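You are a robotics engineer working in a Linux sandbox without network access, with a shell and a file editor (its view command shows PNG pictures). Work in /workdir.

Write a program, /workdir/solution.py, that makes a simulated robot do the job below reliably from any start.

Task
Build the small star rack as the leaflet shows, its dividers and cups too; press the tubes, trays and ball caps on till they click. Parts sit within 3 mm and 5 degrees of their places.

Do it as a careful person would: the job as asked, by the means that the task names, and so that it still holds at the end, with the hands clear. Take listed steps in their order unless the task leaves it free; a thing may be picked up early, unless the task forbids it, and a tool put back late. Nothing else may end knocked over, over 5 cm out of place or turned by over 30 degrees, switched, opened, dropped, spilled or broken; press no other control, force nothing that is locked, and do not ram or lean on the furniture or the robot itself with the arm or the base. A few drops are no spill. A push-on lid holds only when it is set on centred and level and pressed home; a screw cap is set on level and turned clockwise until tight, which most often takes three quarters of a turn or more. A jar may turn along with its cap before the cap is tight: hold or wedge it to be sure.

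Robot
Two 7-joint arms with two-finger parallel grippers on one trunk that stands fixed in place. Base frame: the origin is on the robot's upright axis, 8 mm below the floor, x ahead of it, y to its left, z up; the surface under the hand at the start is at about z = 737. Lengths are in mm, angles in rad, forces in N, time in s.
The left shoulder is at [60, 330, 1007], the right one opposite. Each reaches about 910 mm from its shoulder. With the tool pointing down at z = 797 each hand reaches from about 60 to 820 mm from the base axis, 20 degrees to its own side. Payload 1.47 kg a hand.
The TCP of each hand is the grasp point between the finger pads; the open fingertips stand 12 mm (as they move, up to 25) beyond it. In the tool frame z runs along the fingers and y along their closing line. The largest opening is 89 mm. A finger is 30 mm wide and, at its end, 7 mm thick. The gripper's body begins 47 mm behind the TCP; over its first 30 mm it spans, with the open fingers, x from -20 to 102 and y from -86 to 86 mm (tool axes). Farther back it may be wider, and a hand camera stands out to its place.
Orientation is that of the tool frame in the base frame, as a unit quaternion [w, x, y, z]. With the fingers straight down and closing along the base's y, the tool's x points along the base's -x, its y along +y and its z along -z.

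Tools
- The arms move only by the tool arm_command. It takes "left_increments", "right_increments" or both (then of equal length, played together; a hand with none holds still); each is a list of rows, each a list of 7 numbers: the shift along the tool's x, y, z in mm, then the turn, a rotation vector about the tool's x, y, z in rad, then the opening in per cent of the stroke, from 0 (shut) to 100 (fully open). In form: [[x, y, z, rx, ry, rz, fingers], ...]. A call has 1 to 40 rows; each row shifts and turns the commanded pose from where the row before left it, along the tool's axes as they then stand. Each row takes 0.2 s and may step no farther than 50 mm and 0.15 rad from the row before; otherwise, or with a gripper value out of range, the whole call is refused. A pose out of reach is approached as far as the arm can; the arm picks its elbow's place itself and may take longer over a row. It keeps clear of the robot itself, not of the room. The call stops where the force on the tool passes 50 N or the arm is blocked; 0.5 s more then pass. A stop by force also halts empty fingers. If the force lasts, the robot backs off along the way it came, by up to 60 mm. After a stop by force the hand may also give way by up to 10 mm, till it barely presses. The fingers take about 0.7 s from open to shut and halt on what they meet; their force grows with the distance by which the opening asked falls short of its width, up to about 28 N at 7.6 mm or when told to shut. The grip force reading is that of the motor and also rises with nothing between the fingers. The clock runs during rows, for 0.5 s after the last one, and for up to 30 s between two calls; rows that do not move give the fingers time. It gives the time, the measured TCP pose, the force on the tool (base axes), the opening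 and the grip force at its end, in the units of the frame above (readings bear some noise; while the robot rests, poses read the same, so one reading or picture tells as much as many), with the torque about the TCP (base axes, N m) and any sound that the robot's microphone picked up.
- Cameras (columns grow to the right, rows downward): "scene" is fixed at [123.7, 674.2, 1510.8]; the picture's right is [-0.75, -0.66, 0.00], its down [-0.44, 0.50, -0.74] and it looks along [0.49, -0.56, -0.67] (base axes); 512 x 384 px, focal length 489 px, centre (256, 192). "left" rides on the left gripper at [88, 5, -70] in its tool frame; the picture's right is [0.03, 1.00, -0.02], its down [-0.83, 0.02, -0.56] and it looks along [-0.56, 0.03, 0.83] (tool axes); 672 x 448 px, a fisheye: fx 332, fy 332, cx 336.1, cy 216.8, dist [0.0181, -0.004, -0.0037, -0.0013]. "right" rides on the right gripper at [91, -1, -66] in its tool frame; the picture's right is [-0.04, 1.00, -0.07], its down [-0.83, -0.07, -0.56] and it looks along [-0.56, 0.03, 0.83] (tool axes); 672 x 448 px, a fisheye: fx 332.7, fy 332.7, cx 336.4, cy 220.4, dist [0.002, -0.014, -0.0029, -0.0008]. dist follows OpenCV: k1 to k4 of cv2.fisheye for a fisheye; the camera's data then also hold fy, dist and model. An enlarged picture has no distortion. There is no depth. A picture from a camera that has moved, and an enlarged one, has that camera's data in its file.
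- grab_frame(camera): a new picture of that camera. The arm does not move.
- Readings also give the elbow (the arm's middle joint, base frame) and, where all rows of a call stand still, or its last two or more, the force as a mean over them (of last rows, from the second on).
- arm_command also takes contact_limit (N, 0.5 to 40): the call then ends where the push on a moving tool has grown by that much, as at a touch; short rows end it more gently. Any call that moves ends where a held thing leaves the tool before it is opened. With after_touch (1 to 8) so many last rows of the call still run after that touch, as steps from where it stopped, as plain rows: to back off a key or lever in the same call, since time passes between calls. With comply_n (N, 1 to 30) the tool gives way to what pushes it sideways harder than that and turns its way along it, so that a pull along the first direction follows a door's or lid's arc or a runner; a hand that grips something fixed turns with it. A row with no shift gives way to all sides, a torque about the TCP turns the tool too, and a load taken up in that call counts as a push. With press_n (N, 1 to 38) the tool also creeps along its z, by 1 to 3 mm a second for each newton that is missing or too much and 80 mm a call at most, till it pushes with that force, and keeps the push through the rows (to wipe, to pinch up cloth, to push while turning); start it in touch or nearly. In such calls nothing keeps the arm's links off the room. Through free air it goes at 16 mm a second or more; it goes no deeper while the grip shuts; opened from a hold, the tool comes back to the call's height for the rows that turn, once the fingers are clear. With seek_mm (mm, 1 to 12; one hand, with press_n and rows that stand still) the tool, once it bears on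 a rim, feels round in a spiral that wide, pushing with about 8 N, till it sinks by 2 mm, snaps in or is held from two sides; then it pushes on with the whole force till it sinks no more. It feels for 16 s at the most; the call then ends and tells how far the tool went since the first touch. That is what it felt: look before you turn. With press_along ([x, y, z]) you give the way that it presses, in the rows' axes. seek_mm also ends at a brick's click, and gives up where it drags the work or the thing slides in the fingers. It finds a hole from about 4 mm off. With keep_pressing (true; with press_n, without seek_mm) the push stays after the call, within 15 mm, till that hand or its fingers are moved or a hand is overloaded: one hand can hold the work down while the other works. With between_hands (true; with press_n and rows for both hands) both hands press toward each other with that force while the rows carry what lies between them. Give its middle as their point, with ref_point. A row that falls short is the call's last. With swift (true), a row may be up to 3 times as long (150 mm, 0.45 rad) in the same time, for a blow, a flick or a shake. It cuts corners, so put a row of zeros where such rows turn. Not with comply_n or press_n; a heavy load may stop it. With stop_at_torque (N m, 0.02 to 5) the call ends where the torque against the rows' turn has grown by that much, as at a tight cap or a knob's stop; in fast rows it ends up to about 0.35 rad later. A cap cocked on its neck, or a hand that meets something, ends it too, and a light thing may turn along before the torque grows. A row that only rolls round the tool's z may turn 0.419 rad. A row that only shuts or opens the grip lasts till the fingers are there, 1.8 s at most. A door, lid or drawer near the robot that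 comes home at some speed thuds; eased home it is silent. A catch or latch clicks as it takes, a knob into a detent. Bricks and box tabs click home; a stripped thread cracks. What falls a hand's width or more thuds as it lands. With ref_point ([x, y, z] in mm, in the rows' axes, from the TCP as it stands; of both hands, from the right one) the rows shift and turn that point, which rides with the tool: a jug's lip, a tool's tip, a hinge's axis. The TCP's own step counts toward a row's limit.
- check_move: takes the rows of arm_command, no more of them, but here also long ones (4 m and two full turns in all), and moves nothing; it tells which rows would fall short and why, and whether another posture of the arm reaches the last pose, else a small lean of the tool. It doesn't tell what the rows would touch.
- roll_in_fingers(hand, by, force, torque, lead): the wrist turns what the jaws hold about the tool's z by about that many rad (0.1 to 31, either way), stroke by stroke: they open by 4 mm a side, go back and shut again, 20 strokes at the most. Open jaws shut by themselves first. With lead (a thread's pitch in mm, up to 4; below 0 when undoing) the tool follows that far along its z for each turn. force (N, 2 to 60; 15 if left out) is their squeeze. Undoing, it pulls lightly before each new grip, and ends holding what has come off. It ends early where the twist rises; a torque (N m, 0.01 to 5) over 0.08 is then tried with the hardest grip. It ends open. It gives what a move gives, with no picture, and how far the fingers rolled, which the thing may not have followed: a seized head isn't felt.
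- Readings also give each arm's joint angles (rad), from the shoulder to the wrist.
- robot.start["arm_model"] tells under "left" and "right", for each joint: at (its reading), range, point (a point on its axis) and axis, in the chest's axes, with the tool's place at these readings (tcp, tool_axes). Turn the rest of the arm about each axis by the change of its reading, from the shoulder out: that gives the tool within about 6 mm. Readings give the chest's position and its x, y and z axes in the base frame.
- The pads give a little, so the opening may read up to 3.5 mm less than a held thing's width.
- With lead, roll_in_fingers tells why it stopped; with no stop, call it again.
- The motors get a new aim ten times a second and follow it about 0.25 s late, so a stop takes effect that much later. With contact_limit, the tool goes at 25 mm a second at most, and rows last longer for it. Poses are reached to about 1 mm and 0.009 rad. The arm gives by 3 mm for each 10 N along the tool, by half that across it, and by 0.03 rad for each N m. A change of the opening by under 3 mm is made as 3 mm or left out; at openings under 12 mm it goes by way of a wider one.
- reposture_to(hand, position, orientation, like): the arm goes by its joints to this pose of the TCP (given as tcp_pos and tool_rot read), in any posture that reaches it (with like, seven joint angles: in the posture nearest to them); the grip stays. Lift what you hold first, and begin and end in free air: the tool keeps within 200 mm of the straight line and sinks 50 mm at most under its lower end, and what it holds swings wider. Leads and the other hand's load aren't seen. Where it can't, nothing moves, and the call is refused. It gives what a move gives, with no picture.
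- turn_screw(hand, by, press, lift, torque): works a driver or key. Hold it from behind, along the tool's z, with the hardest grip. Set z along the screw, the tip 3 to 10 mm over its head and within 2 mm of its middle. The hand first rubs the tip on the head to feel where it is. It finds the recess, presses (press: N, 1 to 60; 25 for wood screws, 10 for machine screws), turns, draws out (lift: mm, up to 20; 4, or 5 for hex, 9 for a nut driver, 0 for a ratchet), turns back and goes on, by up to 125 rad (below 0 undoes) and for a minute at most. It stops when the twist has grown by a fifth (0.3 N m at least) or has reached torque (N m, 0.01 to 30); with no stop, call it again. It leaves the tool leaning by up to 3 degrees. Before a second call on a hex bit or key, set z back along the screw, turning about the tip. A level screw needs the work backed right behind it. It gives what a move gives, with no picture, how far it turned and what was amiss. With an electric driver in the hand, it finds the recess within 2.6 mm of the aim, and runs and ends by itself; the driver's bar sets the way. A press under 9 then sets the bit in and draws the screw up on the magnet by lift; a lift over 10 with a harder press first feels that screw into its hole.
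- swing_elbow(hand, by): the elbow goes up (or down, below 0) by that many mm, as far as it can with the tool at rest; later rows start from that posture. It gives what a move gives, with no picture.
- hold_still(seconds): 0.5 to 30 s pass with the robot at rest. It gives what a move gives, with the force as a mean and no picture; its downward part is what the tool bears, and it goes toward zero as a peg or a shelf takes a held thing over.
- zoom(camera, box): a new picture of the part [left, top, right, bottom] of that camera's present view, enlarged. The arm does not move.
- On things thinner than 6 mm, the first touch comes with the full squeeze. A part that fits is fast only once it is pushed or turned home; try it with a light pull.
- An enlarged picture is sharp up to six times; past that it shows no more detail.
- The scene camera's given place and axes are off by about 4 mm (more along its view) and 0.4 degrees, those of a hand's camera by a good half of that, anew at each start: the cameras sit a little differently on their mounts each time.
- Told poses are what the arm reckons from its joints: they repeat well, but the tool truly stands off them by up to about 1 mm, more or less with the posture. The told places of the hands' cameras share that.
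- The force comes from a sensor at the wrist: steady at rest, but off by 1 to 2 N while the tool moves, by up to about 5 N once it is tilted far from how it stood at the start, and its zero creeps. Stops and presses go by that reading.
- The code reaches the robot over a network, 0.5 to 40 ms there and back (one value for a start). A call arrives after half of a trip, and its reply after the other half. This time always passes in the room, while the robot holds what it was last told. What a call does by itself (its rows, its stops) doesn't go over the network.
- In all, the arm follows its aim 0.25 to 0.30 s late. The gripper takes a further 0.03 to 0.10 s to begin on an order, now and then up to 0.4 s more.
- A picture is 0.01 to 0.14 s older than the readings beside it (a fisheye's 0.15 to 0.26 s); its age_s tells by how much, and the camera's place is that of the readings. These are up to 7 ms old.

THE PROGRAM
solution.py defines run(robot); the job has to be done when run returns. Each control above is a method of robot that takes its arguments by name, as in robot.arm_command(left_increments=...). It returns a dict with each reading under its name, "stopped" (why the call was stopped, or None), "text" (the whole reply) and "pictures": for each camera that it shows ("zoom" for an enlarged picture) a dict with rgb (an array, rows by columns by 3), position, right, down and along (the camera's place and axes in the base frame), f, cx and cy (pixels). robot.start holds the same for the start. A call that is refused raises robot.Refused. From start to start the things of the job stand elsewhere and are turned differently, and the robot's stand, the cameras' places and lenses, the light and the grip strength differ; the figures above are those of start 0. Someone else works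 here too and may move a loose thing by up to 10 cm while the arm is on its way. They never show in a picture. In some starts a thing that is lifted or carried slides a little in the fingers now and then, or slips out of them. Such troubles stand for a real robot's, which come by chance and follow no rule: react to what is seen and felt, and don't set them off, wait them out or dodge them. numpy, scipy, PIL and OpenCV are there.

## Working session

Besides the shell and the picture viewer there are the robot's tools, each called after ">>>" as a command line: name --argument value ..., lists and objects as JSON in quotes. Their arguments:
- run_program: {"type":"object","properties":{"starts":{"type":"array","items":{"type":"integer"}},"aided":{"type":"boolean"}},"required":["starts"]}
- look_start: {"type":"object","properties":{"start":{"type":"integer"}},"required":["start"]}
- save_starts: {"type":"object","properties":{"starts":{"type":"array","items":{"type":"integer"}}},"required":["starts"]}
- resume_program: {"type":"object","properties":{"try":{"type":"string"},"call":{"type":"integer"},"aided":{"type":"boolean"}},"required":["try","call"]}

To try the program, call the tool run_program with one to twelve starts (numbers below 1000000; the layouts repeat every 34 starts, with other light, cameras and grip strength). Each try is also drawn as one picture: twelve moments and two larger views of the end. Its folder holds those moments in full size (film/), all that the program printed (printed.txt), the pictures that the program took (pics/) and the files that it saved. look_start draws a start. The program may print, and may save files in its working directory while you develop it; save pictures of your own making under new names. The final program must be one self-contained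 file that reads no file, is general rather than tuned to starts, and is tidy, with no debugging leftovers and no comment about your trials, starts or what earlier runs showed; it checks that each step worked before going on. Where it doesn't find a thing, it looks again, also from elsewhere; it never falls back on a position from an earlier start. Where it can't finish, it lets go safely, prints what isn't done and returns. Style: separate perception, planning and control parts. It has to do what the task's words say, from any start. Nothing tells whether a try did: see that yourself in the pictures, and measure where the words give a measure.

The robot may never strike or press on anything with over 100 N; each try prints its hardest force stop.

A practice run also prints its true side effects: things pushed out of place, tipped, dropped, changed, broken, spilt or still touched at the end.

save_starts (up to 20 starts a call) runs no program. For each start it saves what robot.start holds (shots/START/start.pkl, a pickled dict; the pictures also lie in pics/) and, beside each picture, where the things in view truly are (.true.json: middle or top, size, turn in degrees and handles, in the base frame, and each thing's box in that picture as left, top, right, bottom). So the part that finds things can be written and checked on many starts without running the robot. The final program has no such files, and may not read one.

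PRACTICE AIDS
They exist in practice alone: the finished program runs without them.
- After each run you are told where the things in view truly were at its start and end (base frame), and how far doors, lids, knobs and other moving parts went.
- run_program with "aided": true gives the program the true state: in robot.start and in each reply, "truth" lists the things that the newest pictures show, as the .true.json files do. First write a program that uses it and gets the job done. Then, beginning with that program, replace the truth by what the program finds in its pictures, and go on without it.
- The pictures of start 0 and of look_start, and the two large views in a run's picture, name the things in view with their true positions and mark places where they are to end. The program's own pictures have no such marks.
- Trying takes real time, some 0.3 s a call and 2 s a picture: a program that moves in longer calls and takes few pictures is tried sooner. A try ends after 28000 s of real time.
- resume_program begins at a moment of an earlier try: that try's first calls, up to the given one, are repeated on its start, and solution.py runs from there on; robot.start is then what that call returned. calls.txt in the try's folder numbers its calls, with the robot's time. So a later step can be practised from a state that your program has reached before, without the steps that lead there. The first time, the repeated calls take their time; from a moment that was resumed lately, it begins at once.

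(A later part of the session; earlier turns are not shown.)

```bash
cd /workdir && cat src/0* src/10* src/20*
```

```text
import functools
import itertools
import math

import cv2
import numpy as np
from scipy import ndimage
from scipy.optimize import linear_sum_assignment
from scipy.spatial.transform import Rotation

# ======================================================================================
# GEOMETRY: poses are 4x4 matrices, lengths are in mm, angles in rad
# ======================================================================================

X, Y, Z = np.eye(3)
DEG = math.pi / 180


def pose(place=(0, 0, 0), axes=None):
    result = np.eye(4)
    result[:3, 3] = place
    if axes is not None:
        result[:3, :3] = axes
    return result


def turn(vector):
    """Rotation matrix of a rotation vector."""
    return cv2.Rodrigues(np.array(vector, float))[0]


def turn_of(axes):
    """Rotation vector of a rotation matrix."""
    return Rotation.from_matrix(axes[:3, :3]).as_rotvec()


def level_pose(x, y, z, yaw=0.0):
    return pose((x, y, z), turn(Z * yaw))


def inverse(t):
    return pose(-t[:3, :3].T @ t[:3, 3], t[:3, :3].T)


def apply(t, points):
    return np.asarray(points, float) @ t[:3, :3].T + t[:3, 3]


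def apply_each(poses, points):
    """The points as each of many poses places them: poses by points by 3."""
    return points @ poses[:, :3, :3].transpose(0, 2, 1) + poses[:, None, :3, 3]


def shifted(t, shift):
    result = np.array(t)
    result[..., :3, 3] += shift
    return result


def length(vectors):
    return np.sqrt(np.sum(np.square(vectors), axis=-1))


def unit(vectors):
    vectors = np.asarray(vectors, float)
    return vectors / np.maximum(length(vectors), 1e-9)[..., None]


def angle_between(a, b):
    return math.atan2(length(np.cross(a, b)), float(np.dot(a, b)))


def swing(a, b):
    """The smallest rotation that takes direction a to direction b."""
    axis = np.cross(a, b)
    if length(axis) < 1e-9:
        axis = np.cross(a, X if abs(a[0]) < 0.9 else Y)
    return turn(unit(axis) * angle_between(a, b))


def yaw_of(t):
    return math.atan2(t[1, 0], t[0, 0])


def tilt_of(t):
    return angle_between(t[:3, 2], Z)


def wrap(angle, period=2 * math.pi):
    return (angle + period / 2) % period - period / 2


def between(a, b, share):
    """The pose that lies a share of the way from a to b."""
    return pose(a[:3, 3] + share * (b[:3, 3] - a[:3, 3]), a[:3, :3] @ turn(share * turn_of(a[:3, :3].T @ b[:3, :3])))


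def gap_between(a, b):
    """Distance and angle between two poses."""
    return float(length(a[:3, 3] - b[:3, 3])), float(length(turn_of(a[:3, :3].T @ b[:3, :3])))


def grid(*ranges):
    return np.stack(np.meshgrid(*ranges, indexing="ij"), -1).reshape(-1, len(ranges))


def steps(reach, step):
    """Evenly spaced values from -reach to reach, with 0 among them."""
    count = math.ceil(reach / step - 1e-9)
    return np.linspace(-reach, reach, 2 * count + 1)


class Shape:
    """Solids (boxes, rods and balls) for hiding and clearance, and edges for fitting to pictures."""

    def __init__(self):
        self.frames = np.zeros((0, 4, 4))
        self.halves = np.zeros((0, 3))
        self.rounds = np.zeros((0, 3), bool)
        self.points = np.zeros((0, 3))
        self.tangents = np.zeros((0, 3))
        self.flanks = []
        self.domes = []

    def solid(self, centre, half, round_axes=(0, 0, 0), axes=None):
        self.frames = np.concatenate([self.frames, [pose(centre, axes)]])
        self.halves = np.vstack([self.halves, half])
        self.rounds = np.vstack([self.rounds, np.array(round_axes, bool)])
        return self

    def box(self, xs, ys, zs):
        spans = np.array([xs, ys, zs], float)
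        return self.solid(spans.mean(1), np.abs(spans[:, 1] - spans[:, 0]) / 2)

    def rod(self, x, y, zs, radius, outlined=True):
        if outlined:
            self.flanks.append((np.array([x, y, zs[0]], float), np.array([x, y, zs[1]], float), radius))
        return self.solid((x, y, np.mean(zs)), (radius, radius, abs(zs[1] - zs[0]) / 2), (1, 1, 0))

    def ball(self, centre, radius):
        self.domes.append((np.array(centre, float), radius))
        return self.solid(centre, [radius] * 3, (1, 1, 1))

    def edge(self, corners, closed=False, spacing=1.0):
        corners = np.array(corners, float)
        ends = np.roll(corners, -1, 0) if closed else corners[1:]
        for a, b in zip(corners, ends):
            count = max(1, round(length(b - a) / spacing))
            shares = (np.arange(count) + 0.5) / count
            self.points = np.vstack([self.points, a + shares[:, None] * (b - a)])
            self.tangents = np.vstack([self.tangents, np.tile(unit(b - a), (count, 1))])
        return self

    def ring(self, x, y, z, radius, count=40):
        angles = np.arange(count) * 2 * math.pi / count
        outward = np.outer(np.cos(angles), X) + np.outer(np.sin(angles), Y)
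        self.points = np.vstack([self.points, (x, y, z) + radius * outward])
        self.tangents = np.vstack([self.tangents, np.cross(Z, outward)])
        return self

    def add_solids(self, other, at):
        self.frames = np.concatenate([self.frames, at @ other.frames])
        self.halves = np.vstack([self.halves, other.halves])
        self.rounds = np.vstack([self.rounds, other.rounds])
        return self

    def add(self, other, at):
        self.add_solids(other, at)
        self.points = np.vstack([self.points, apply(at, other.points)])
        self.tangents = np.vstack([self.tangents, other.tangents @ at[:3, :3].T])
        self.flanks += [(apply(at, a), apply(at, b), radius) for a, b, radius in other.flanks]
        self.domes += [(apply(at, centre), radius) for centre, radius in other.domes]
        return self

    def distance(self, points):
        """Signed distance of each point from the nearest solid."""
        local = (points[None] - self.frames[:, None, :3, 3]) @ self.frames[:, :3, :3]
        rounds = self.rounds[:, None]
        radial = length(local * rounds)[..., None] - self.halves[:, None, :1]
        excess = np.where(rounds, np.where(X > 0, radial, -np.inf), np.abs(local) - self.halves[:, None])
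        return (length(np.maximum(excess, 0)) + np.minimum(excess.max(-1), 0)).min(0)

    def hides(self, points, eye, grow=-0.12):
        """Whether a solid, grown by that much, lies between each point and the eye."""
        hidden = np.zeros(len(points), bool)
        if not len(self.frames) or not len(points):
            return hidden
        centres = self.frames[:, :3, 3] - eye
        radii = length(self.halves + max(grow, 0))
        along = centres @ unit(points - eye).T
        passes = (along > -radii[:, None]) & (along ** 2 > (np.sum(centres ** 2, 1) - radii ** 2)[:, None])
        solids, rays = np.nonzero(passes)
        frames, rounds = self.frames[solids], self.rounds[solids]
        start = np.einsum("ni,nij->nj", points[rays] - frames[:, :3, 3], frames[:, :3, :3])
        way = np.einsum("ni,nij->nj", eye - points[rays], frames[:, :3, :3])
        way[np.abs(way) < 1e-9] = 1e-9
        halves = np.maximum(self.halves[solids] + grow, 0.01)
        near, far = (-halves - start) / way, (halves - start) / way
        enter, leave = np.minimum(near, far).max(-1), np.maximum(near, far).min(-1)
        start, way = start * rounds, way * rounds
        a, b = (way * way).sum(-1) + 1e-12, (start * way).sum(-1)
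        square = b * b - a * ((start * start).sum(-1) - halves[:, 0] ** 2)
        root = np.sqrt(np.maximum(square, 0))
        enter, leave = np.maximum(enter, (-b - root) / a), np.minimum(leave, (-b + root) / a)
        hidden[rays[(square > 0) & (np.maximum(enter, 0) < np.minimum(leave, 1))]] = True
        return hidden

    def outline(self, eye):
        """Points and tangents of all edges, with the contours of round solids as seen from the eye."""
        points, tangents = [self.points], [self.tangents]
        for a, b, radius in self.flanks:
            axis = unit(b - a)
            across = eye - a - axis * np.dot(eye - a, axis)
            ratio = radius / max(length(across), 1e-9)
            if ratio < 0.9:
                count = max(2, round(length(b - a)))
                line = a + np.outer((np.arange(count) + 0.5) / count, b - a) + radius * ratio * unit(across)
                side = radius * math.sqrt(1 - ratio ** 2) * np.cross(axis, unit(across))
                points += [line + side, line - side]
                tangents.append(np.tile(axis, (2 * count, 1)))
        for centre, radius in self.domes:
            ratio = min(radius / length(eye - centre), 0.9)
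            rim = Shape().ring(0, 0, radius * ratio, radius * math.sqrt(1 - ratio ** 2), 64)
            axes = swing(Z, unit(eye - centre))
            points.append(centre + rim.points @ axes.T)
            tangents.append(rim.tangents @ axes.T)
        return np.vstack(points), np.vstack(tangents)

    def skin(self, spacing):
        """Points spread over the surface of every solid."""
        points = []
        for frame, half, rounds in zip(self.frames, self.halves, self.rounds):
            local = grid(*[np.linspace(-1, 1, max(2 + r, math.ceil(2 * h / spacing) + 1)) for h, r in zip(half, rounds)])
            local = local[np.abs(local).max(1) > 0.999]
            if rounds.any():
                local[:, rounds] = unit(local[:, rounds]) * np.abs(local[:, rounds]).max(1)[:, None]
            points.append(apply(frame, local * half))
        return np.vstack(points)


# ======================================================================================
# MODELS: the kit and the hand. A part's origin is the middle of its foot, its z points up.
# ======================================================================================

POSTS = np.array([(88.0, 60.0), (-88.0, 60.0), (-88.0, -60.0), (88.0, -60.0)])
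PEG, FLOOR_TOP, RIM, TRAY_HEIGHT = 12.0, 16.0, 48.0, 60.0
SLOT_PITCH, RIB_TOP = 40.0, 44.0
TUBE_LENGTH, TUBE_RADIUS = 70.0, 8.0
TIER = RIM + TUBE_LENGTH - PEG
BALL_HEIGHT, BALL_RADIUS, SLEEVE_RADIUS = 17.5, 10.5, 8.35
DIVIDER_HEIGHT = 43.0
CUP_HEIGHT, HOOK_GAP_X, HOOK_UNDERSIDE, HOOK_LIP = 46.0, -21.5, 43.0, 31.0
BOARD_HALF, BOARD_THICKNESS, BOARD_GUESS = np.array((175.0, 400.0)), 8.0, 737.0
STROKE = 88.8


def star(centre, across, up, outer, inner):
    return [centre + (inner if k % 2 else outer) * (math.sin(k * math.pi / 5) * across + math.cos(k * math.pi / 5) * up)
            for k in range(10)]


def rounded_rectangle(a, b, radius, centre=(0, 0, 0), first=X, second=Y):
    """Corners of a rounded rectangle with half sides a and b, starting on the side of +first."""
    corners = []
    for k, (u, v) in enumerate(((1, 1), (-1, 1), (-1, -1), (1, -1))):
        for angle in np.linspace(k, k + 1, 4) * math.pi / 2:
            corners.append(centre + (u * (a - radius) + radius * math.cos(angle)) * first
                           + (v * (b - radius) + radius * math.sin(angle)) * second)
    return corners


def tray_shape():
    shape = Shape().box((-88, 88), (-60, 60), (PEG, FLOOR_TOP))
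    for x, y in POSTS:
        shape.rod(x, y, (PEG, RIM), 8).rod(x, y, (RIM, 58.5), 5).rod(x, y, (1.5, PEG), 5).rod(x, y, (0, TRAY_HEIGHT), 3.5, False)
        for z, radius in ((1.5, 5), (PEG, 8), (RIM, 8), (58.5, 5), (TRAY_HEIGHT, 3.5)):
            shape.ring(x, y, z, radius)
    for side in (-1, 1):
        shape.box((-88, 88), (side * 58.5, side * 61.5), (PEG, RIM)).box((side * 86.5, side * 89.5), (-60, 60), (PEG, RIM))
        for out, z in ((-1.5, FLOOR_TOP), (-1.5, RIM), (1.5, RIM), (1.5, PEG)):
            shape.edge([(-80, side * (60 + out), z), (80, side * (60 + out), z)])
            shape.edge([(side * (88 + out), -52, z), (side * (88 + out), 52, z)])
        for out in (-1.5, 1.5):
            for x in (-60, -20, 20, 60):
                shape.edge(star(np.array((x, side * (60 + out), 32)), X, Z, 7.7, 3.3), True, 2.5)
            for y in (-33, 0, 33):
                shape.edge(star(np.array((side * (88 + out), y, 32)), Y, Z, 7.7, 3.3), True, 2.5)
        for x in (-SLOT_PITCH, 0, SLOT_PITCH):
            shape.box((x - 4.9, x + 4.9), (side * 53.5, side * 58.5), (FLOOR_TOP, RIB_TOP))
        for y in (-24.5, 24.5):
            shape.box((side * 86.5, side * 89.5), (y - 2.5, y + 2.5), (RIM, RIM + 4))
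    for row in range(6):
        for column in range(7 - row % 2):
            centre = np.array((20 * (column - 3 + row % 2 / 2), 17.5 * (row - 2.5), FLOOR_TOP))
            shape.edge(star(centre, X, Y, 5.2, 2.0), True, 1.8)
    return shape


def tube_shape():
    shape = Shape().rod(0, 0, (0, TUBE_LENGTH), TUBE_RADIUS)
    for z in (0, TUBE_LENGTH):
        shape.ring(0, 0, z, TUBE_RADIUS, 50).ring(0, 0, z, 6.1, 24).ring(0, 0, z + (0.1 if z == 0 else -0.1), 5.5, 16)
    return shape


def cap_shape():
    shape = Shape().rod(0, 0, (0, 12), SLEEVE_RADIUS).ball((0, 0, BALL_HEIGHT), BALL_RADIUS)
    return shape.ring(0, 0, 0, SLEEVE_RADIUS, 50).ring(0, 0, 0, 6.1, 24)


def divider_shape():
    half = [(56.5, 0), (57.9, 2), (57.9, 30), (20, 30), (15, DIVIDER_HEIGHT)]
    contour = half + [(-y, z) for y, z in half[::-1]]
    shape = Shape().box((-1.55, 1.55), (-57.9, 57.9), (0, 30)).box((-1.55, 1.55), (-15, 15), (30, DIVIDER_HEIGHT))
    shape.box((-1.55, 1.55), (-17.5, 17.5), (30, 36.5))
    for x in (-1.55, 1.55):
        shape.edge([(x, y, z) for y, z in contour], True)
    for y, z in contour:
        shape.edge([(-1.55, y, z), (1.55, y, z)])
    return shape


def cup_shape():
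    """The hook is on the side of -x."""
    shape = Shape().box((-17.2, 17.2), (-26.3, 26.3), (0, 2))
    shape.edge(rounded_rectangle(19, 28, 5, Z * 45.3), True).edge(rounded_rectangle(17.2, 26.3, 3.5, Z * 45.5), True)
    shape.edge(rounded_rectangle(19, 28, 5, Z * 1.2), True)
    for side in (-1, 1):
        shape.box((side * 17.2, side * 19), (-24, 24), (0, 45.5)).box((-15, 15), (side * 26.3, side * 28), (0, 45.5))
        shape.edge([(-24, side * 20, HOOK_LIP), (-24, side * 20, HOOK_UNDERSIDE), (-19.5, side * 20, HOOK_UNDERSIDE)])
        for end in (-1, 1):
            shape.solid((side * 16.8, end * 25.8, 22.75), (0.9, 2.6, 22.75), axes=turn(Z * side * end * math.pi / 4))
    shape.box((-26.6, -19), (-20, 20), (HOOK_UNDERSIDE, 45.5)).box((-26, -24), (-20, 20), (HOOK_LIP, HOOK_UNDERSIDE))
    shape.edge([(-20, -20, 45.5), (-26.6, -20, 45.5), (-26.6, 20, 45.5), (-20, 20, 45.5)])
    return shape.edge([(-26, -20, 43), (-26, -20, HOOK_LIP), (-26, 20, HOOK_LIP), (-26, 20, 43)])


def board_shape():
    """The board that the kit lies on; its origin is the middle of its top."""
    a, b = BOARD_HALF
    shape = Shape().box((-a, a), (-b, b), (-BOARD_THICKNESS, 0))
    return shape.edge([(a, b, 0), (-a, b, 0), (-a, -b, 0), (a, -b, 0)], True, 5.0)


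def stands_shape():
    """The small blocks and pegs that are fixed to the board."""
    shape = Shape()
    for x, y in itertools.product((-85, -135), (-115, -35, 35, 115)):
        shape.box((x - 10, x + 10), (y - 7, y + 7), (0, 13))
    for side, y in itertools.product((-1, 1), (195, 245, 295, 345)):
        shape.rod(-45, side * y, (0, 13), 6, False)
    return shape


SHAPES = {"tray": tray_shape(), "tube": tube_shape(), "cap": cap_shape(), "divider": divider_shape(), "cup": cup_shape()}
BOARD, STANDS = board_shape(), stands_shape()


class Step:
    """A step of the leaflet: parts of one colour and kind, and their seats in the frame of the base tray."""

    def __init__(self, colour, kind, tier, seats):
        self.colour, self.kind, self.tier = colour, kind, tier
        self.seats = [shifted(seat, Z * tier * TIER) for seat in seats]

    def takes(self, part):
        return (part.colour, part.kind) == (self.colour, self.kind)


ON_POSTS = [pose((x, y, RIM)) for x, y in POSTS]
IN_OUTER_SLOTS = [pose((x, 0, FLOOR_TOP)) for x in (-SLOT_PITCH, SLOT_PITCH)]
IN_MIDDLE_SLOT = [pose(Z * FLOOR_TOP)]
ON_SHORT_WALLS = [level_pose(0, 0, 0, yaw) @ pose((POSTS[0, 0] - HOOK_GAP_X, 0, RIM - HOOK_UNDERSIDE)) for yaw in (0, math.pi)]
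LEAFLET = [
    Step("pink", "tray", 0, [pose()]),
    Step("purple", "divider", 0, IN_OUTER_SLOTS),
    Step("white", "tube", 0, ON_POSTS),
    Step("yellow", "tray", 1, [pose()]),
    Step("purple", "divider", 1, IN_MIDDLE_SLOT),
    Step("blue", "tube", 1, ON_POSTS),
    Step("orange", "tray", 2, [pose()]),
    Step("purple", "divider", 2, IN_MIDDLE_SLOT),
    Step("white", "cap", 2, ON_POSTS),
    Step("purple", "cup", 2, ON_SHORT_WALLS),
]
# What the kit holds, with the parts that are easiest to tell apart first.
KIT = {("pink", "tray"): 1, ("yellow", "tray"): 1, ("orange", "tray"): 1, ("purple", "cup"): 2,
       ("blue", "tube"): 4, ("white", "tube"): 4, ("purple", "divider"): 4, ("white", "cap"): 4}


def fingertip(opening):
    """How far the fingertips stand beyond the TCP at an opening; they swing on 55 mm links."""
    return math.sqrt(55 ** 2 - (35.47 - (STROKE - opening) / 2) ** 2) - 30.04


def finger_shape(opening):
    """Both finger plates with their pads, in the tool frame."""
    shape, tip = Shape(), fingertip(opening)
    for side in (-1, 1):
        face, inner, outer = (side * (opening / 2 + depth) for depth in (0.0, 2.0, 7.0))
        shape.edge(rounded_rectangle(14.55, 20.4, 2.9, np.array((0, face, tip - 21.8)), X, Z), True)
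        shape.box((-14.5, 14.5), (face, inner), (tip - 39.3, tip - 4.3)).box((-11.6, 11.6), (face, inner), (tip - 42.2, tip - 1.4))
        for y in (inner, outer):
            nose = rounded_rectangle(15.9, 21, 4, np.array((0, y, tip - 21)), X, Z)[:8]
            shape.edge([(15.9, y, tip - 40)] + nose + [(-15.9, y, tip - 40)])
        shape.box((-15.9, 15.9), (inner, outer), (tip - 42, tip - 4)).box((-11.9, 11.9), (inner, outer), (tip - 4, tip))
        shape.box((-9.5, 9.5), (outer, side * (opening / 2 + 13.5)), (tip - 44, tip - 10))
        shape.flanks.append((np.array((11.9, inner, tip - 4)), np.array((11.9, outer, tip - 4)), 4.0))
    return shape


def hand_shape(opening, mount):
    """The whole hand as solids in the tool frame; mount is the pose of its camera there."""
    shape, tip = finger_shape(opening), fingertip(opening)
    elbow = np.array((44 + 0.42 * opening, -43 - 0.25 * opening))
    for side in (-1, 1):
        knuckle = np.array((opening / 2 + 11, tip - 44))
        span = elbow - knuckle
        centre = (knuckle + elbow) / 2
        shape.solid((0, side * centre[0], centre[1]), (14, length(span) / 2 + 9, 10),
                    axes=turn(X * side * math.atan2(span[1], span[0])))
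    shape.box((-27, 27), (-52, 52), (-80, -47)).box((-35, 35), (-52, 52), (-148, -80)).box((-57, -34), (-18, 18), (-119, -77))
    shape.rod(0, 0, (-185, -148), 42, False).box((-12, 12), (-54, 54), (-175, -152))
    shape.solid(apply(mount, (0, 0, -14)), (13, 13, 12), axes=mount[:3, :3])
    return shape.solid((60, mount[1, 3], -103), (34, 6, 6), axes=turn(Y * -32 * DEG))

cat: 'src/0*': No such file or directory
```

```bash
cd /workdir && cat src/30* src/35*
```

```text
# ======================================================================================
# PERCEPTION: pictures, and the fitting of a shape's edges to them
# ======================================================================================

class View:
    """One picture with its camera. The hand that took it, and other blockers, are shapes in the base frame."""

    def __init__(self, picture, correction=None):
        self.rgb = np.asarray(picture["rgb"])
        axes = np.stack([picture["right"], picture["down"], picture["along"]], 1)
        self.told = pose(picture["position"], Rotation.from_matrix(axes).as_matrix())
        self.camera = self.told if correction is None else self.told @ correction
        self.focal = np.array([picture["f"], picture.get("fy", picture["f"])], float)
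        self.centre = np.array([picture["cx"], picture["cy"]], float) - 0.5
        self.lens = np.array(picture["dist"], float) if picture.get("model") == "fisheye" else None
        self.size = np.array(self.rgb.shape[1::-1])
        self.tool, self.hand, self.blockers = None, Shape(), Shape()
        self.tones = cv2.GaussianBlur(np.sqrt(self.rgb.astype(np.float32) + 8), (0, 0), 0.7)
        self._field = self._open = None

    @property
    def eye(self):
        return self.camera[:3, 3]

    def _stretch(self, angle):
        square = angle * angle
        return 1 + square * (self.lens[0] + square * (self.lens[1] + square * (self.lens[2] + square * self.lens[3])))

    def project(self, points):
        local = (points - self.eye) @ self.camera[:3, :3]
        if self.lens is None:
            return local[..., :2] / np.maximum(local[..., 2:], 1e-3) * self.focal + self.centre
        radius = np.maximum(length(local[..., :2]), 1e-9)
        angle = np.arctan2(radius, local[..., 2])
        scale = angle * self._stretch(np.minimum(angle, 1.2)) / radius
        return local[..., :2] * scale[..., None] * self.focal + self.centre

    def rays(self, pixels):
        flat = (np.asarray(pixels, float) - self.centre) / self.focal
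        depth = np.ones(flat.shape[:-1])
        if self.lens is not None:
            angle = radius = np.maximum(length(flat), 1e-9)
            for _ in range(4):
                angle = radius / self._stretch(angle)
            depth = radius / np.tan(angle)
        return unit(np.concatenate([flat, depth[..., None]], -1)) @ self.camera[:3, :3].T

    def holds(self, pixels, margin=2):
        inside = ((pixels >= margin) & (pixels <= self.size - 1 - margin)).all(-1)
        if self.lens is not None:
            inside &= length((pixels - self.centre) / self.focal) < 1.0
        return inside

    def mask(self, parts):
        """Makes the hand and these parts the blockers."""
        self.blockers = Shape().add_solids(self.hand, pose())
        for part in parts:
            self.blockers.add_solids(part.shape, part.at)
        return self

    def open_pixels(self):
        """1 where the picture shows the room and not the hand, else 0."""
        if self._open is None:
            pixels = grid(np.arange(2, self.size[1], 4), np.arange(2, self.size[0], 4))[:, ::-1]
            free = self.holds(pixels) & ~self.hand.hides(self.eye + 200 * self.rays(pixels), self.eye, 1.5)
            free = cv2.erode(free.reshape(-1, (self.size[0] + 1) // 4).astype(np.float32), np.ones((3, 3)))
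            self._open = cv2.resize(free, tuple(self.size))
        return self._open

    def scale(self, point):
        """Pixels per mm at a point."""
        return float(self.focal[0] / max(length(point - self.eye), 1.0))

    def slopes(self, points):
        """How the pixel of each point moves with the point: points by 2 by 3."""
        return np.stack([self.project(points + 0.05 * a) - self.project(points - 0.05 * a) for a in (X, Y, Z)], -1) * 10

    def field(self):
        """Edge direction at each pixel as a complex number of twice the angle, saturating at length 1."""
        if self._field is None:
            across, down = (cv2.Sobel(self.tones, cv2.CV_32F, 1 - k, k, scale=0.125) for k in (0, 1))
            xx, yy, xy = (across * across).sum(-1), (down * down).sum(-1), (across * down).sum(-1)
            self._field = np.stack([xx - yy, 2 * xy], -1) / (xx + yy + 0.25 ** 2)[..., None]
        return self._field


def sample(image, pixels, mode=cv2.INTER_LINEAR):
    """Image values at an array of pixels of any shape."""
    flat = np.ascontiguousarray(pixels, np.float32).reshape(-1, 2)
    padded = np.zeros((len(flat) // 1024 + 1, 1024, 2), np.float32)
    padded.reshape(-1, 2)[:len(flat)] = flat
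    values = cv2.remap(image, padded, None, mode, borderMode=cv2.BORDER_REPLICATE)
    return values.reshape(-1, *image.shape[2:])[:len(flat)].reshape(pixels.shape[:-1] + image.shape[2:])


def visible_edges(shape, at, view, most):
    """Up to so many edge points of a shape that a view shows, with their tangents, in the shape's frame."""
    eye = apply(inverse(at), view.eye)
    points, tangents = shape.outline(eye)
    facing = length(np.cross(unit(points - eye), tangents)) > 0.3
    chosen = np.flatnonzero(view.holds(view.project(apply(at, points)), 5) & facing)
    chosen = np.random.default_rng(0).permutation(chosen)[:2 * most]
    chosen = chosen[~shape.hides(points[chosen], eye)]
    chosen = chosen[~view.blockers.hides(apply(at, points[chosen]), view.eye, 1.0)][:most]
    return points[chosen], tangents[chosen]


def edge_geometry(view, points, tangents):
    """Pixels of edge points, their normals in the picture, and the points' slopes."""
    slopes = view.slopes(points)
    along = unit((slopes @ tangents[..., None])[..., 0])
    return view.project(points), along[:, ::-1] * (1, -1), slopes


def find_edges(view, pixels, normals, reach):
    """Offset along each normal to the likeliest edge within reach (px), and how clear that edge is (0 to 1)."""
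    offsets = np.arange(-math.ceil(2 * reach) - 2, math.ceil(2 * reach) + 3) * 0.5
    line = pixels[:, None] + offsets[:, None] * normals[:, None]
    aside = (normals[:, ::-1] * (1, -1))[:, None]
    profile = sum(sample(view.tones, line + k * aside, cv2.INTER_CUBIC) for k in (-1, 0, 1)) / 3
    strength = length(profile[:, 2:] - profile[:, :-2])
    before, middle, after = strength[:, :-2], strength[:, 1:-1], strength[:, 2:]
    offsets = offsets[2:-2]
    merit = np.sqrt(middle) * np.exp(-(offsets / reach) ** 2) * ((middle >= before) & (middle > after))
    rows, best = np.arange(len(pixels)), merit.argmax(1)
    before, middle, after = before[rows, best], middle[rows, best], after[rows, best]
    fine = 0.25 * (before - after) / np.minimum(before - 2 * middle + after, -1e-6)
    clear = middle ** 2 / (middle ** 2 + 0.25 ** 2) * (merit[rows, best] > 0)
    return offsets[best] + np.clip(fine, -0.25, 0.25), clear


class Freedom:
    """The ways a pose may be wrong: shifts along and turns about the axes of a frame, with their likely sizes."""

    def __init__(self, frame, shifts, turns):
        self.frame = frame
        self.sizes = np.maximum(np.r_[shifts, np.multiply(turns, DEG)], 1e-6)

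    def motion(self, change):
        return self.frame @ pose(change[:3], turn(change[3:])) @ inverse(self.frame)

    def slopes(self, points):
        """How points move with each of the six changes: points by 3 by 6."""
        axes = self.frame[:3, :3]
        turns = np.stack([np.cross(axis, points - self.frame[:3, 3]) for axis in axes.T], -1)
        return np.concatenate([np.broadcast_to(axes, turns.shape), turns], -1)


class Fit:
    """A fitted pose; support is the share of the visible edge points that lie on an edge of the pictures."""

    def __init__(self, at, support=0.0, count=0):
        self.at, self.support, self.count = at, support, count


def search_pose(shape, at, views, frame, shifts, turns, step=1.0):
    """The best of a grid of poses around a guess; shifts (mm) and turns (degrees) give the grid's reach."""
    freedom = Freedom(frame, shifts, turns)
    seen = [(view, *visible_edges(shape, at, view, 300)) for view in views]
    seen = [(view, apply(at, points), tangents @ at[:3, :3].T) for view, points, tangents in seen if len(points) > 5]
    if not seen:
        return at
    levers = np.sqrt(np.mean(np.sum(freedom.slopes(np.vstack([s[1] for s in seen])) ** 2, 1), 0))
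    reaches = np.r_[shifts, np.multiply(turns, DEG)]
    changes = grid(*[steps(reach, step / max(lever, 1e-3)) for reach, lever in zip(reaches, levers)])
    score = np.zeros(len(changes))
    for view, points, tangents in seen:
        pixels, normals, slopes = edge_geometry(view, points, tangents)
        moves = (slopes @ freedom.slopes(points)).reshape(-1, 6).astype(np.float32)
        field = cv2.GaussianBlur(view.field(), (0, 0), max(0.5, 0.45 * step * view.scale(points.mean(0))))
        wanted = np.stack([normals[:, 0] ** 2 - normals[:, 1] ** 2, 2 * normals[:, 0] * normals[:, 1]], -1).astype(np.float32)
        for first in range(0, len(changes), 4000):
            batch = changes[first:first + 4000].astype(np.float32)
            moved = (batch @ moves.T).reshape(len(batch), -1, 2) + pixels.astype(np.float32)
            score[first:first + 4000] += sample(field, moved).reshape(len(batch), -1) @ wanted.ravel()
    score *= 1 - 0.03 * np.sum((changes / freedom.sizes) ** 2, 1)
    return freedom.motion(changes[score.argmax()]) @ at


def edge_terms(view, points, tangents, reach):
    """For edge points in the base frame: offsets (px) to the picture's edges, their weights, and their slopes."""
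    pixels, normals, slopes = edge_geometry(view, points, tangents)
    reach = max(1.5, reach * view.scale(points.mean(0)))
    offsets, clear = find_edges(view, pixels, normals, reach)
    return offsets, clear / (1 + (offsets / (0.4 * reach)) ** 2), (normals[:, None] @ slopes)[:, 0]


def edge_support(shape, at, views, most=500, tolerance=0.35):
    """A Fit that tells how much of the shape's outline the views confirm at this pose, within a tolerance (mm)."""
    votes = []
    for view in views:
        points, tangents = visible_edges(shape, at, view, most)
        if len(points):
            points = apply(at, points)
            pixels, normals, _ = edge_geometry(view, points, tangents @ at[:3, :3].T)
            reach = max(1.0, tolerance * view.scale(points.mean(0)))
            offsets, clear = find_edges(view, pixels, normals, 1.5 * reach)
            votes += list(clear * (np.abs(offsets) < reach))
    return Fit(at, float(np.mean(votes)) if votes else 0.0, len(votes))


def refine_pose(shape, at, views, freedom, prior=None, reaches=(1.5, 1.0, 0.6, 0.4), most=700):
    """Fits a shape's edges to the views, from a pose that is right to about the first reach (mm)."""
    prior = at if prior is None else prior
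    offset = inverse(freedom.frame) @ at @ inverse(prior) @ freedom.frame
    change = np.r_[offset[:3, 3], turn_of(offset)]
    for reach in reaches:
        seen = [(view, *visible_edges(shape, at, view, most)) for view in views]
        for _ in range(2):
            normal = np.diag(freedom.sizes ** -2.0)
            pull = -normal @ change
            for view, points, tangents in seen:
                if len(points) > 3:
                    points = apply(at, points)
                    offsets, weights, slopes = edge_terms(view, points, tangents @ at[:3, :3].T, reach)
                    rows = (slopes[:, None] @ freedom.slopes(points))[:, 0]
                    normal = normal + rows.T @ (rows * weights[:, None])
                    pull = pull + rows.T @ (weights * offsets)
            change = change + np.linalg.solve(normal, pull)
            at = freedom.motion(change) @ prior
    return edge_support(shape, at, views)


def calibrate_mount(view, mount, opening):
    """The true pose of a hand's camera in the tool frame, from where its picture shows the fingers."""
    view.camera, fingers = mount, finger_shape(opening)
    found = search_pose(fingers, np.eye(4), [view], mount, (5, 5, 11), (0, 0, 0), 0.6)
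    fit = refine_pose(fingers, found, [view], Freedom(mount, [2, 2, 4], [0.15] * 3), np.eye(4), (0.8, 0.6, 0.4))
    return inverse(fit.at) @ mount if fit.support > 0.5 else mount


# ======================================================================================
# PERCEPTION: finding the board and the parts in pictures from above
# ======================================================================================

def trust(view, points, pixels):
    """How much a view counts at each point: most from nearby and from straight above."""
    way = view.eye - points
    return sample(view.open_pixels(), pixels) * (np.maximum(way[..., 2], 0) * 300 / np.sum(way * way, -1)) ** 2


def find_board(views):
    """The board's pose, from the rim of its top, which is lighter than the table."""
    xs, ys = np.arange(100, 940, 4.0), np.arange(-740, 740, 4.0)
    points = grid(xs, ys, [BOARD_GUESS]).reshape(len(xs), len(ys), 3)
    rise, total = np.zeros((len(xs), len(ys), 2), np.float32), 0.03
    for view in views:
        pixels = view.project(points)
        weight = cv2.erode(trust(view, points, pixels), np.ones((5, 5)))[..., None]
        slope = np.stack(np.gradient(cv2.GaussianBlur(np.log(sample(view.tones, pixels)).mean(-1), (0, 0), 1)), -1)
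        rise, total = rise + weight * slope / (length(slope)[..., None] + 0.01), total + weight
    rise = cv2.GaussianBlur((rise / total).astype(np.float32), (0, 0), 1)
    centres = grid(np.arange(320, 720, 4.0), np.arange(-260, 260, 4.0))
    rim, inward = BOARD.points[::2], np.cross(Z, BOARD.tangents[::2])
    best = (-np.inf, None)
    for yaw in steps(16, 1) * DEG:
        axes = turn(Z * yaw)
        cells = (centres[:, None] + (rim @ axes.T)[:, :2] - (xs[0], ys[0])) / 4
        score = sample(rise, cells[..., ::-1]).reshape(len(centres), -1) @ (inward @ axes.T)[:, :2].ravel()
        best = max(best, (score.max(), level_pose(*centres[score.argmax()], BOARD_GUESS, yaw)), key=lambda pair: pair[0])
    at = search_pose(BOARD, best[1], views, best[1], (6, 6, 16), (0, 0, 0.8), 2.0)
    return refine_pose(BOARD, at, views, Freedom(at, [4, 4, 4], [0, 0, 1]), reaches=(4, 3, 2, 1.5))


HUES = {"purple": (-25, 24), "pink": (24, 75), "orange": (82, 163), "yellow": (165, 205)}
CUES = ["purple", "pink", "orange", "yellow", "blue", "white"]
CELL, LAYER = 2.0, 4.0
TIPPED = turn(Y * 90 * DEG)

# The ways that each kind may rest on a floor, its middle over the origin, and after what turn each looks the same.
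RESTS = {
    "tray": [(pose(), 180)],
    "tube": [(pose(), 0), (pose((-35, 0, TUBE_RADIUS), TIPPED), 180)],
    "cap": [(pose(), 0), (pose((-14, 0, 8.3), turn(Y * 83 * DEG)), 360)],
    "divider": [(pose(), 180), (pose((-18, 0, 1.55), TIPPED), 360)],
    "cup": [(pose(), 180), (pose((-23, 0, 19), TIPPED), 360), (pose((0, 23, 28), turn(X * 90 * DEG)), 360)],
}
# Points of each kind that show its colour from most sides.
PROBES = {
    "tray": np.vstack([grid([-88, 88], [-60, -30, 0, 30, 60], [42]), grid([-50, 0, 50], [-60, 60], [42]), grid([-60, 60], [-35, 35], [14])]),
    "tube": np.vstack([Shape().ring(0, 0, 69.5, 6.8, 8).points, grid([0], [0], [5, 20, 35, 50, 62])]),
    "cap": np.vstack([Shape().ring(0, 0, BALL_HEIGHT, 7, 6).points, Shape().ring(0, 0, 3, 5.5, 4).points, grid([0], [0], [10, 24])]),
    "divider": np.vstack([grid([0], [-53, -35, 0, 35, 53], [4, 26]), grid([0], [-10, 10], [39])]),
    "cup": np.vstack([grid([-16, 16], [-24, 0, 24], [4, 42]), grid([0], [-26, 26], [42])]),
}


class Part:
    """A part of the kit. Once it is in the rack, seat is its pose on the base tray; it is home when that is checked."""

    def __init__(self, colour, kind, at):
        self.colour, self.kind, self.at, self.shape = colour, kind, at, SHAPES[kind]
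        self.seat, self.home, self.views = None, False, []

    def __str__(self):
        return f"{self.colour} {self.kind}"

    @property
    def middle(self):
        return apply(self.at, PROBES[self.kind].mean(0))


def colour_cues(view, board):
    """For each pixel, how much it looks like each colour of the kit; colours are taken against the board's."""
    logs = np.log(cv2.GaussianBlur(view.rgb.astype(np.float32), (0, 0), 0.9) + 6)
    points = apply(board, grid(steps(170, 6), steps(395, 6), [0]))
    pixels = view.project(points)
    weights = trust(view, points, pixels)
    if not weights.any():
        return None
    wood = sample(logs, pixels[weights > 0.15 * weights.max()])
    reference = np.median(wood, 0)
    for _ in range(3):
        off = (wood - reference).std(1)
        reference = np.median(wood[off <= 1.2 * np.median(off)], 0)
    red, green, blue = np.moveaxis(logs - reference, -1, 0)
    hue, chroma = np.arctan2(red - green, blue - green) / DEG, np.hypot(red - green, blue - green)
    cues = {name: np.clip(((high - low) / 2 - np.abs(wrap(hue - (low + high) / 2, 360))) / 6 + 0.7, 0, 1)
            * np.clip((chroma - 0.12) / (0.55 if name in ("yellow", "orange") else 0.25), 0, 1) for name, (low, high) in HUES.items()}
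    cues["blue"] = np.clip((blue - red - 0.5) / 0.35, 0, 1) * np.clip((green - red - 0.08) / 0.15, 0, 1)
    cues["white"] = (np.clip((1.12 * blue - 0.68 * red - 0.08 * green - 0.06) / 0.28, 0, 1) * (1 - cues["blue"])
                     * np.clip((0.1 + green - red) / 0.08, 0, 1) * np.clip((green + 0.6) / 0.3, 0, 1))
    return np.stack([cues[name] for name in CUES], -1).astype(np.float32)


class Overhead:
    """Colour cues of several views, brought together in level layers over a window of the table."""

    def __init__(self, views, board, middle, half):
        self.board, self.layers = board, {}
        self.cues = [(view, cues) for view in views for cues in [colour_cues(view, board)] if cues is not None]
        self.xs, self.ys = (np.arange(m - h, m + h, CELL) for m, h in zip(middle, half))
        self.cells = grid(self.xs, self.ys).reshape(len(self.xs), len(self.ys), 2)

    def layer(self, height):
        """The mean cues at about a height: colours by rows by columns."""
        level = round((height - self.board[2, 3]) / LAYER)
        if level not in self.layers:
            size = self.cells.shape[1::-1]
            xs, ys = (cv2.resize(self.cells[..., k], (size[0] // 5, size[1] // 5)) for k in (0, 1))
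            points = np.dstack([xs, ys, np.full_like(xs, self.board[2, 3] + level * LAYER)])
            total, weights = 0.0, 0.02
            for view, cues in self.cues:
                pixels = view.project(points).astype(np.float32)
                weight = cv2.resize(trust(view, points, pixels).astype(np.float32), size)[..., None]
                pixels = cv2.resize(pixels, size)
                seen = np.dstack([cv2.remap(np.ascontiguousarray(half), pixels, None, cv2.INTER_LINEAR) for half in np.dsplit(cues, 2)])
                total, weights = total + weight * seen, weights + weight
            self.layers[level] = np.ascontiguousarray(np.moveaxis(total / weights, -1, 0))
        return self.layers[level]

    def mean_cue(self, colour, points):
        """For each cell, the mean cue at these points, taken from that cell."""
        total = np.zeros(self.cells.shape[:2], np.float32)
        rows, columns = total.shape
        for x, y, z in points:
            i, j = round(x / CELL), round(y / CELL)
            total[max(-i, 0):rows - max(i, 0), max(-j, 0):columns - max(j, 0)] += \
                self.layer(z)[CUES.index(colour), max(i, 0):rows + min(i, 0), max(j, 0):columns + min(j, 0)]
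        return total / len(points)

    def propose(self, colour, kind, floors, count):
        """The likeliest poses of a kind on some floors, each a height with the cells where it is the floor."""
        found = []
        for (rest, period), (height, where) in itertools.product(RESTS[kind], floors):
            inside = apply(shifted(rest, Z * height), PROBES[kind])
            half = np.abs(inside[:, :2]).max(0) + (20 if kind == "tray" else 10)
            around = np.array(rounded_rectangle(*half, half.min() * 0.6, Z * inside[:, 2].mean()))[::2 if period == 0 else 1]
            yaws = np.arange(0, max(period, 1), min(30, 280 / half.max())) * DEG
            best, which = np.full(self.cells.shape[:2], -1.0, np.float32), np.zeros(self.cells.shape[:2], int)
            for k, yaw in enumerate(yaws):
                score = self.mean_cue(colour, inside @ turn(Z * yaw).T) - 0.7 * self.mean_cue(colour, around @ turn(Z * yaw).T)
                which[score > best] = k
                best = np.maximum(best, score)
            peaks = (best == ndimage.maximum_filter(best, 2 * round(min(half.min(), 25) / CELL / 1.3) + 1)) & (best > 0.12) & where
            found += [(best[i, j], level_pose(*self.cells[i, j], height, yaws[which[i, j]]) @ rest)
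                      for i, j in sorted(np.argwhere(peaks), key=lambda cell: -best[tuple(cell)])[:count]]
        return sorted(found, key=lambda pair: -pair[0])

    def floors(self):
        """The board and the table round it, which ends a little in front of the board."""
        local = (self.cells - self.board[:2, 3]) @ self.board[:2, :2]
        outside = (np.abs(local) - BOARD_HALF).max(-1)
        return [(self.board[2, 3], outside < 4), (self.board[2, 3] - BOARD_THICKNESS, (outside > 0) & (local[..., 0] > -BOARD_HALF[0] - 55))]


def best_views(views, point, count=4):
    weights = [float(trust(view, point, view.project(point))) for view in views]
    return [views[k] for k in np.argsort(weights)[::-1][:count] if weights[k] > 0.12 * max(weights)]


def spun(at, centre, yaw):
    """A pose turned about the upright through a point."""
    return level_pose(*centre, yaw) @ shifted(at, -centre)


def fit_resting(kind, at, views, reach, turned=True):
    """Fits a part that rests on a floor near a guess; with turned, also the ways round that look much the same."""
    shape, middle = SHAPES[kind], apply(at, PROBES[kind].mean(0))
    upright = tilt_of(at) < 0.3
    round_ = upright and kind in ("tube", "cap")
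    ways = {"tray": 2, "cup": 2, "cap": 1 if upright else 6}.get(kind, 1) if turned else 1
    slack = 0 if round_ else {"tray": 4, "divider": 6, "cup": 12, "tube": 10, "cap": 30}[kind]
    step = max(0.6, 1.1 / max(view.scale(middle) for view in views))
    fits = []
    for way in range(ways):
        guess = search_pose(shape, spun(at, middle, 2 * math.pi * way / ways), views, pose(middle), (reach, reach, 0), (0, 0, slack),
                            step * (1.6 if kind == "tray" else 1))
        if kind == "tray":
            guess = search_pose(shape, guess, views, pose(middle), (2, 2, 6), (4, 4, 0), 1.6 * step)
        free = Freedom(pose(middle), (3, 3, 3 if kind == "tray" else 0.5), (2, 2, 2) if kind == "tray" else (0.2, 0.2, slack))
        fits.append(refine_pose(shape, guess, views, free, reaches=(2 * step, 1.2 * step, 0.7 * step), most=400))
    return max(fits, key=lambda fit: fit.support)


def clashes(part, others):
    """Whether a part would fill room that another one takes."""
    return any(length(part.middle - other.middle) < 200
               and (other.shape.distance(apply(inverse(other.at) @ part.at, PROBES[part.kind])) < 0.5).mean() > 0.15 for other in others)


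def colour_share(overhead, part, colour):
    """How much of a colour the views show on a part."""
    points = apply(part.at, PROBES[part.kind])
    total, weights = 0.0, 1e-6
    for view, cues in overhead.cues:
        pixels = view.project(points)
        weight = trust(view, points, pixels) * ~view.blockers.hides(points, view.eye)
        total, weights = total + weight @ sample(cues[..., CUES.index(colour)], pixels), weights + weight.sum()
    return total / weights


def find_parts(overhead, colour, kind, count, known, floors):
    """Up to so many parts of one colour and kind that are not known yet."""
    views, rated = [view.mask(known) for view, _ in overhead.cues], []
    for score, at in overhead.propose(colour, kind, floors, 2 * count + 3):
        part = Part(colour, kind, at)
        near = best_views(views, part.middle)
        if not near or clashes(part, known) or (kind == "tray" and any(merit > 1.2 for merit, _ in rated)):
            continue
        fit = fit_resting(kind, at, near, 6)
        part.at, share = fit.at, colour_share(overhead, Part(colour, kind, fit.at), colour)
        usual = tilt_of(fit.at) < 0.3 or kind == "cap"
        if fit.support > 0.38 and fit.count > 40 and share > 0.35:
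            outside = (np.abs(apply(inverse(overhead.board), part.middle)[:2]) - BOARD_HALF).max()
            doubt = 0.2 * (len(near) < 2) + 0.2 * np.clip(outside / 60, 0, 1) * (kind != "tray")
            rated.append((fit.support + 0.5 * score + 0.3 * share + 0.15 * usual - doubt, part))
    found = []
    for _, part in sorted(rated, key=lambda pair: -pair[0]):
        if len(found) < count and not clashes(part, known + found):
            found.append(part)
    return found
```

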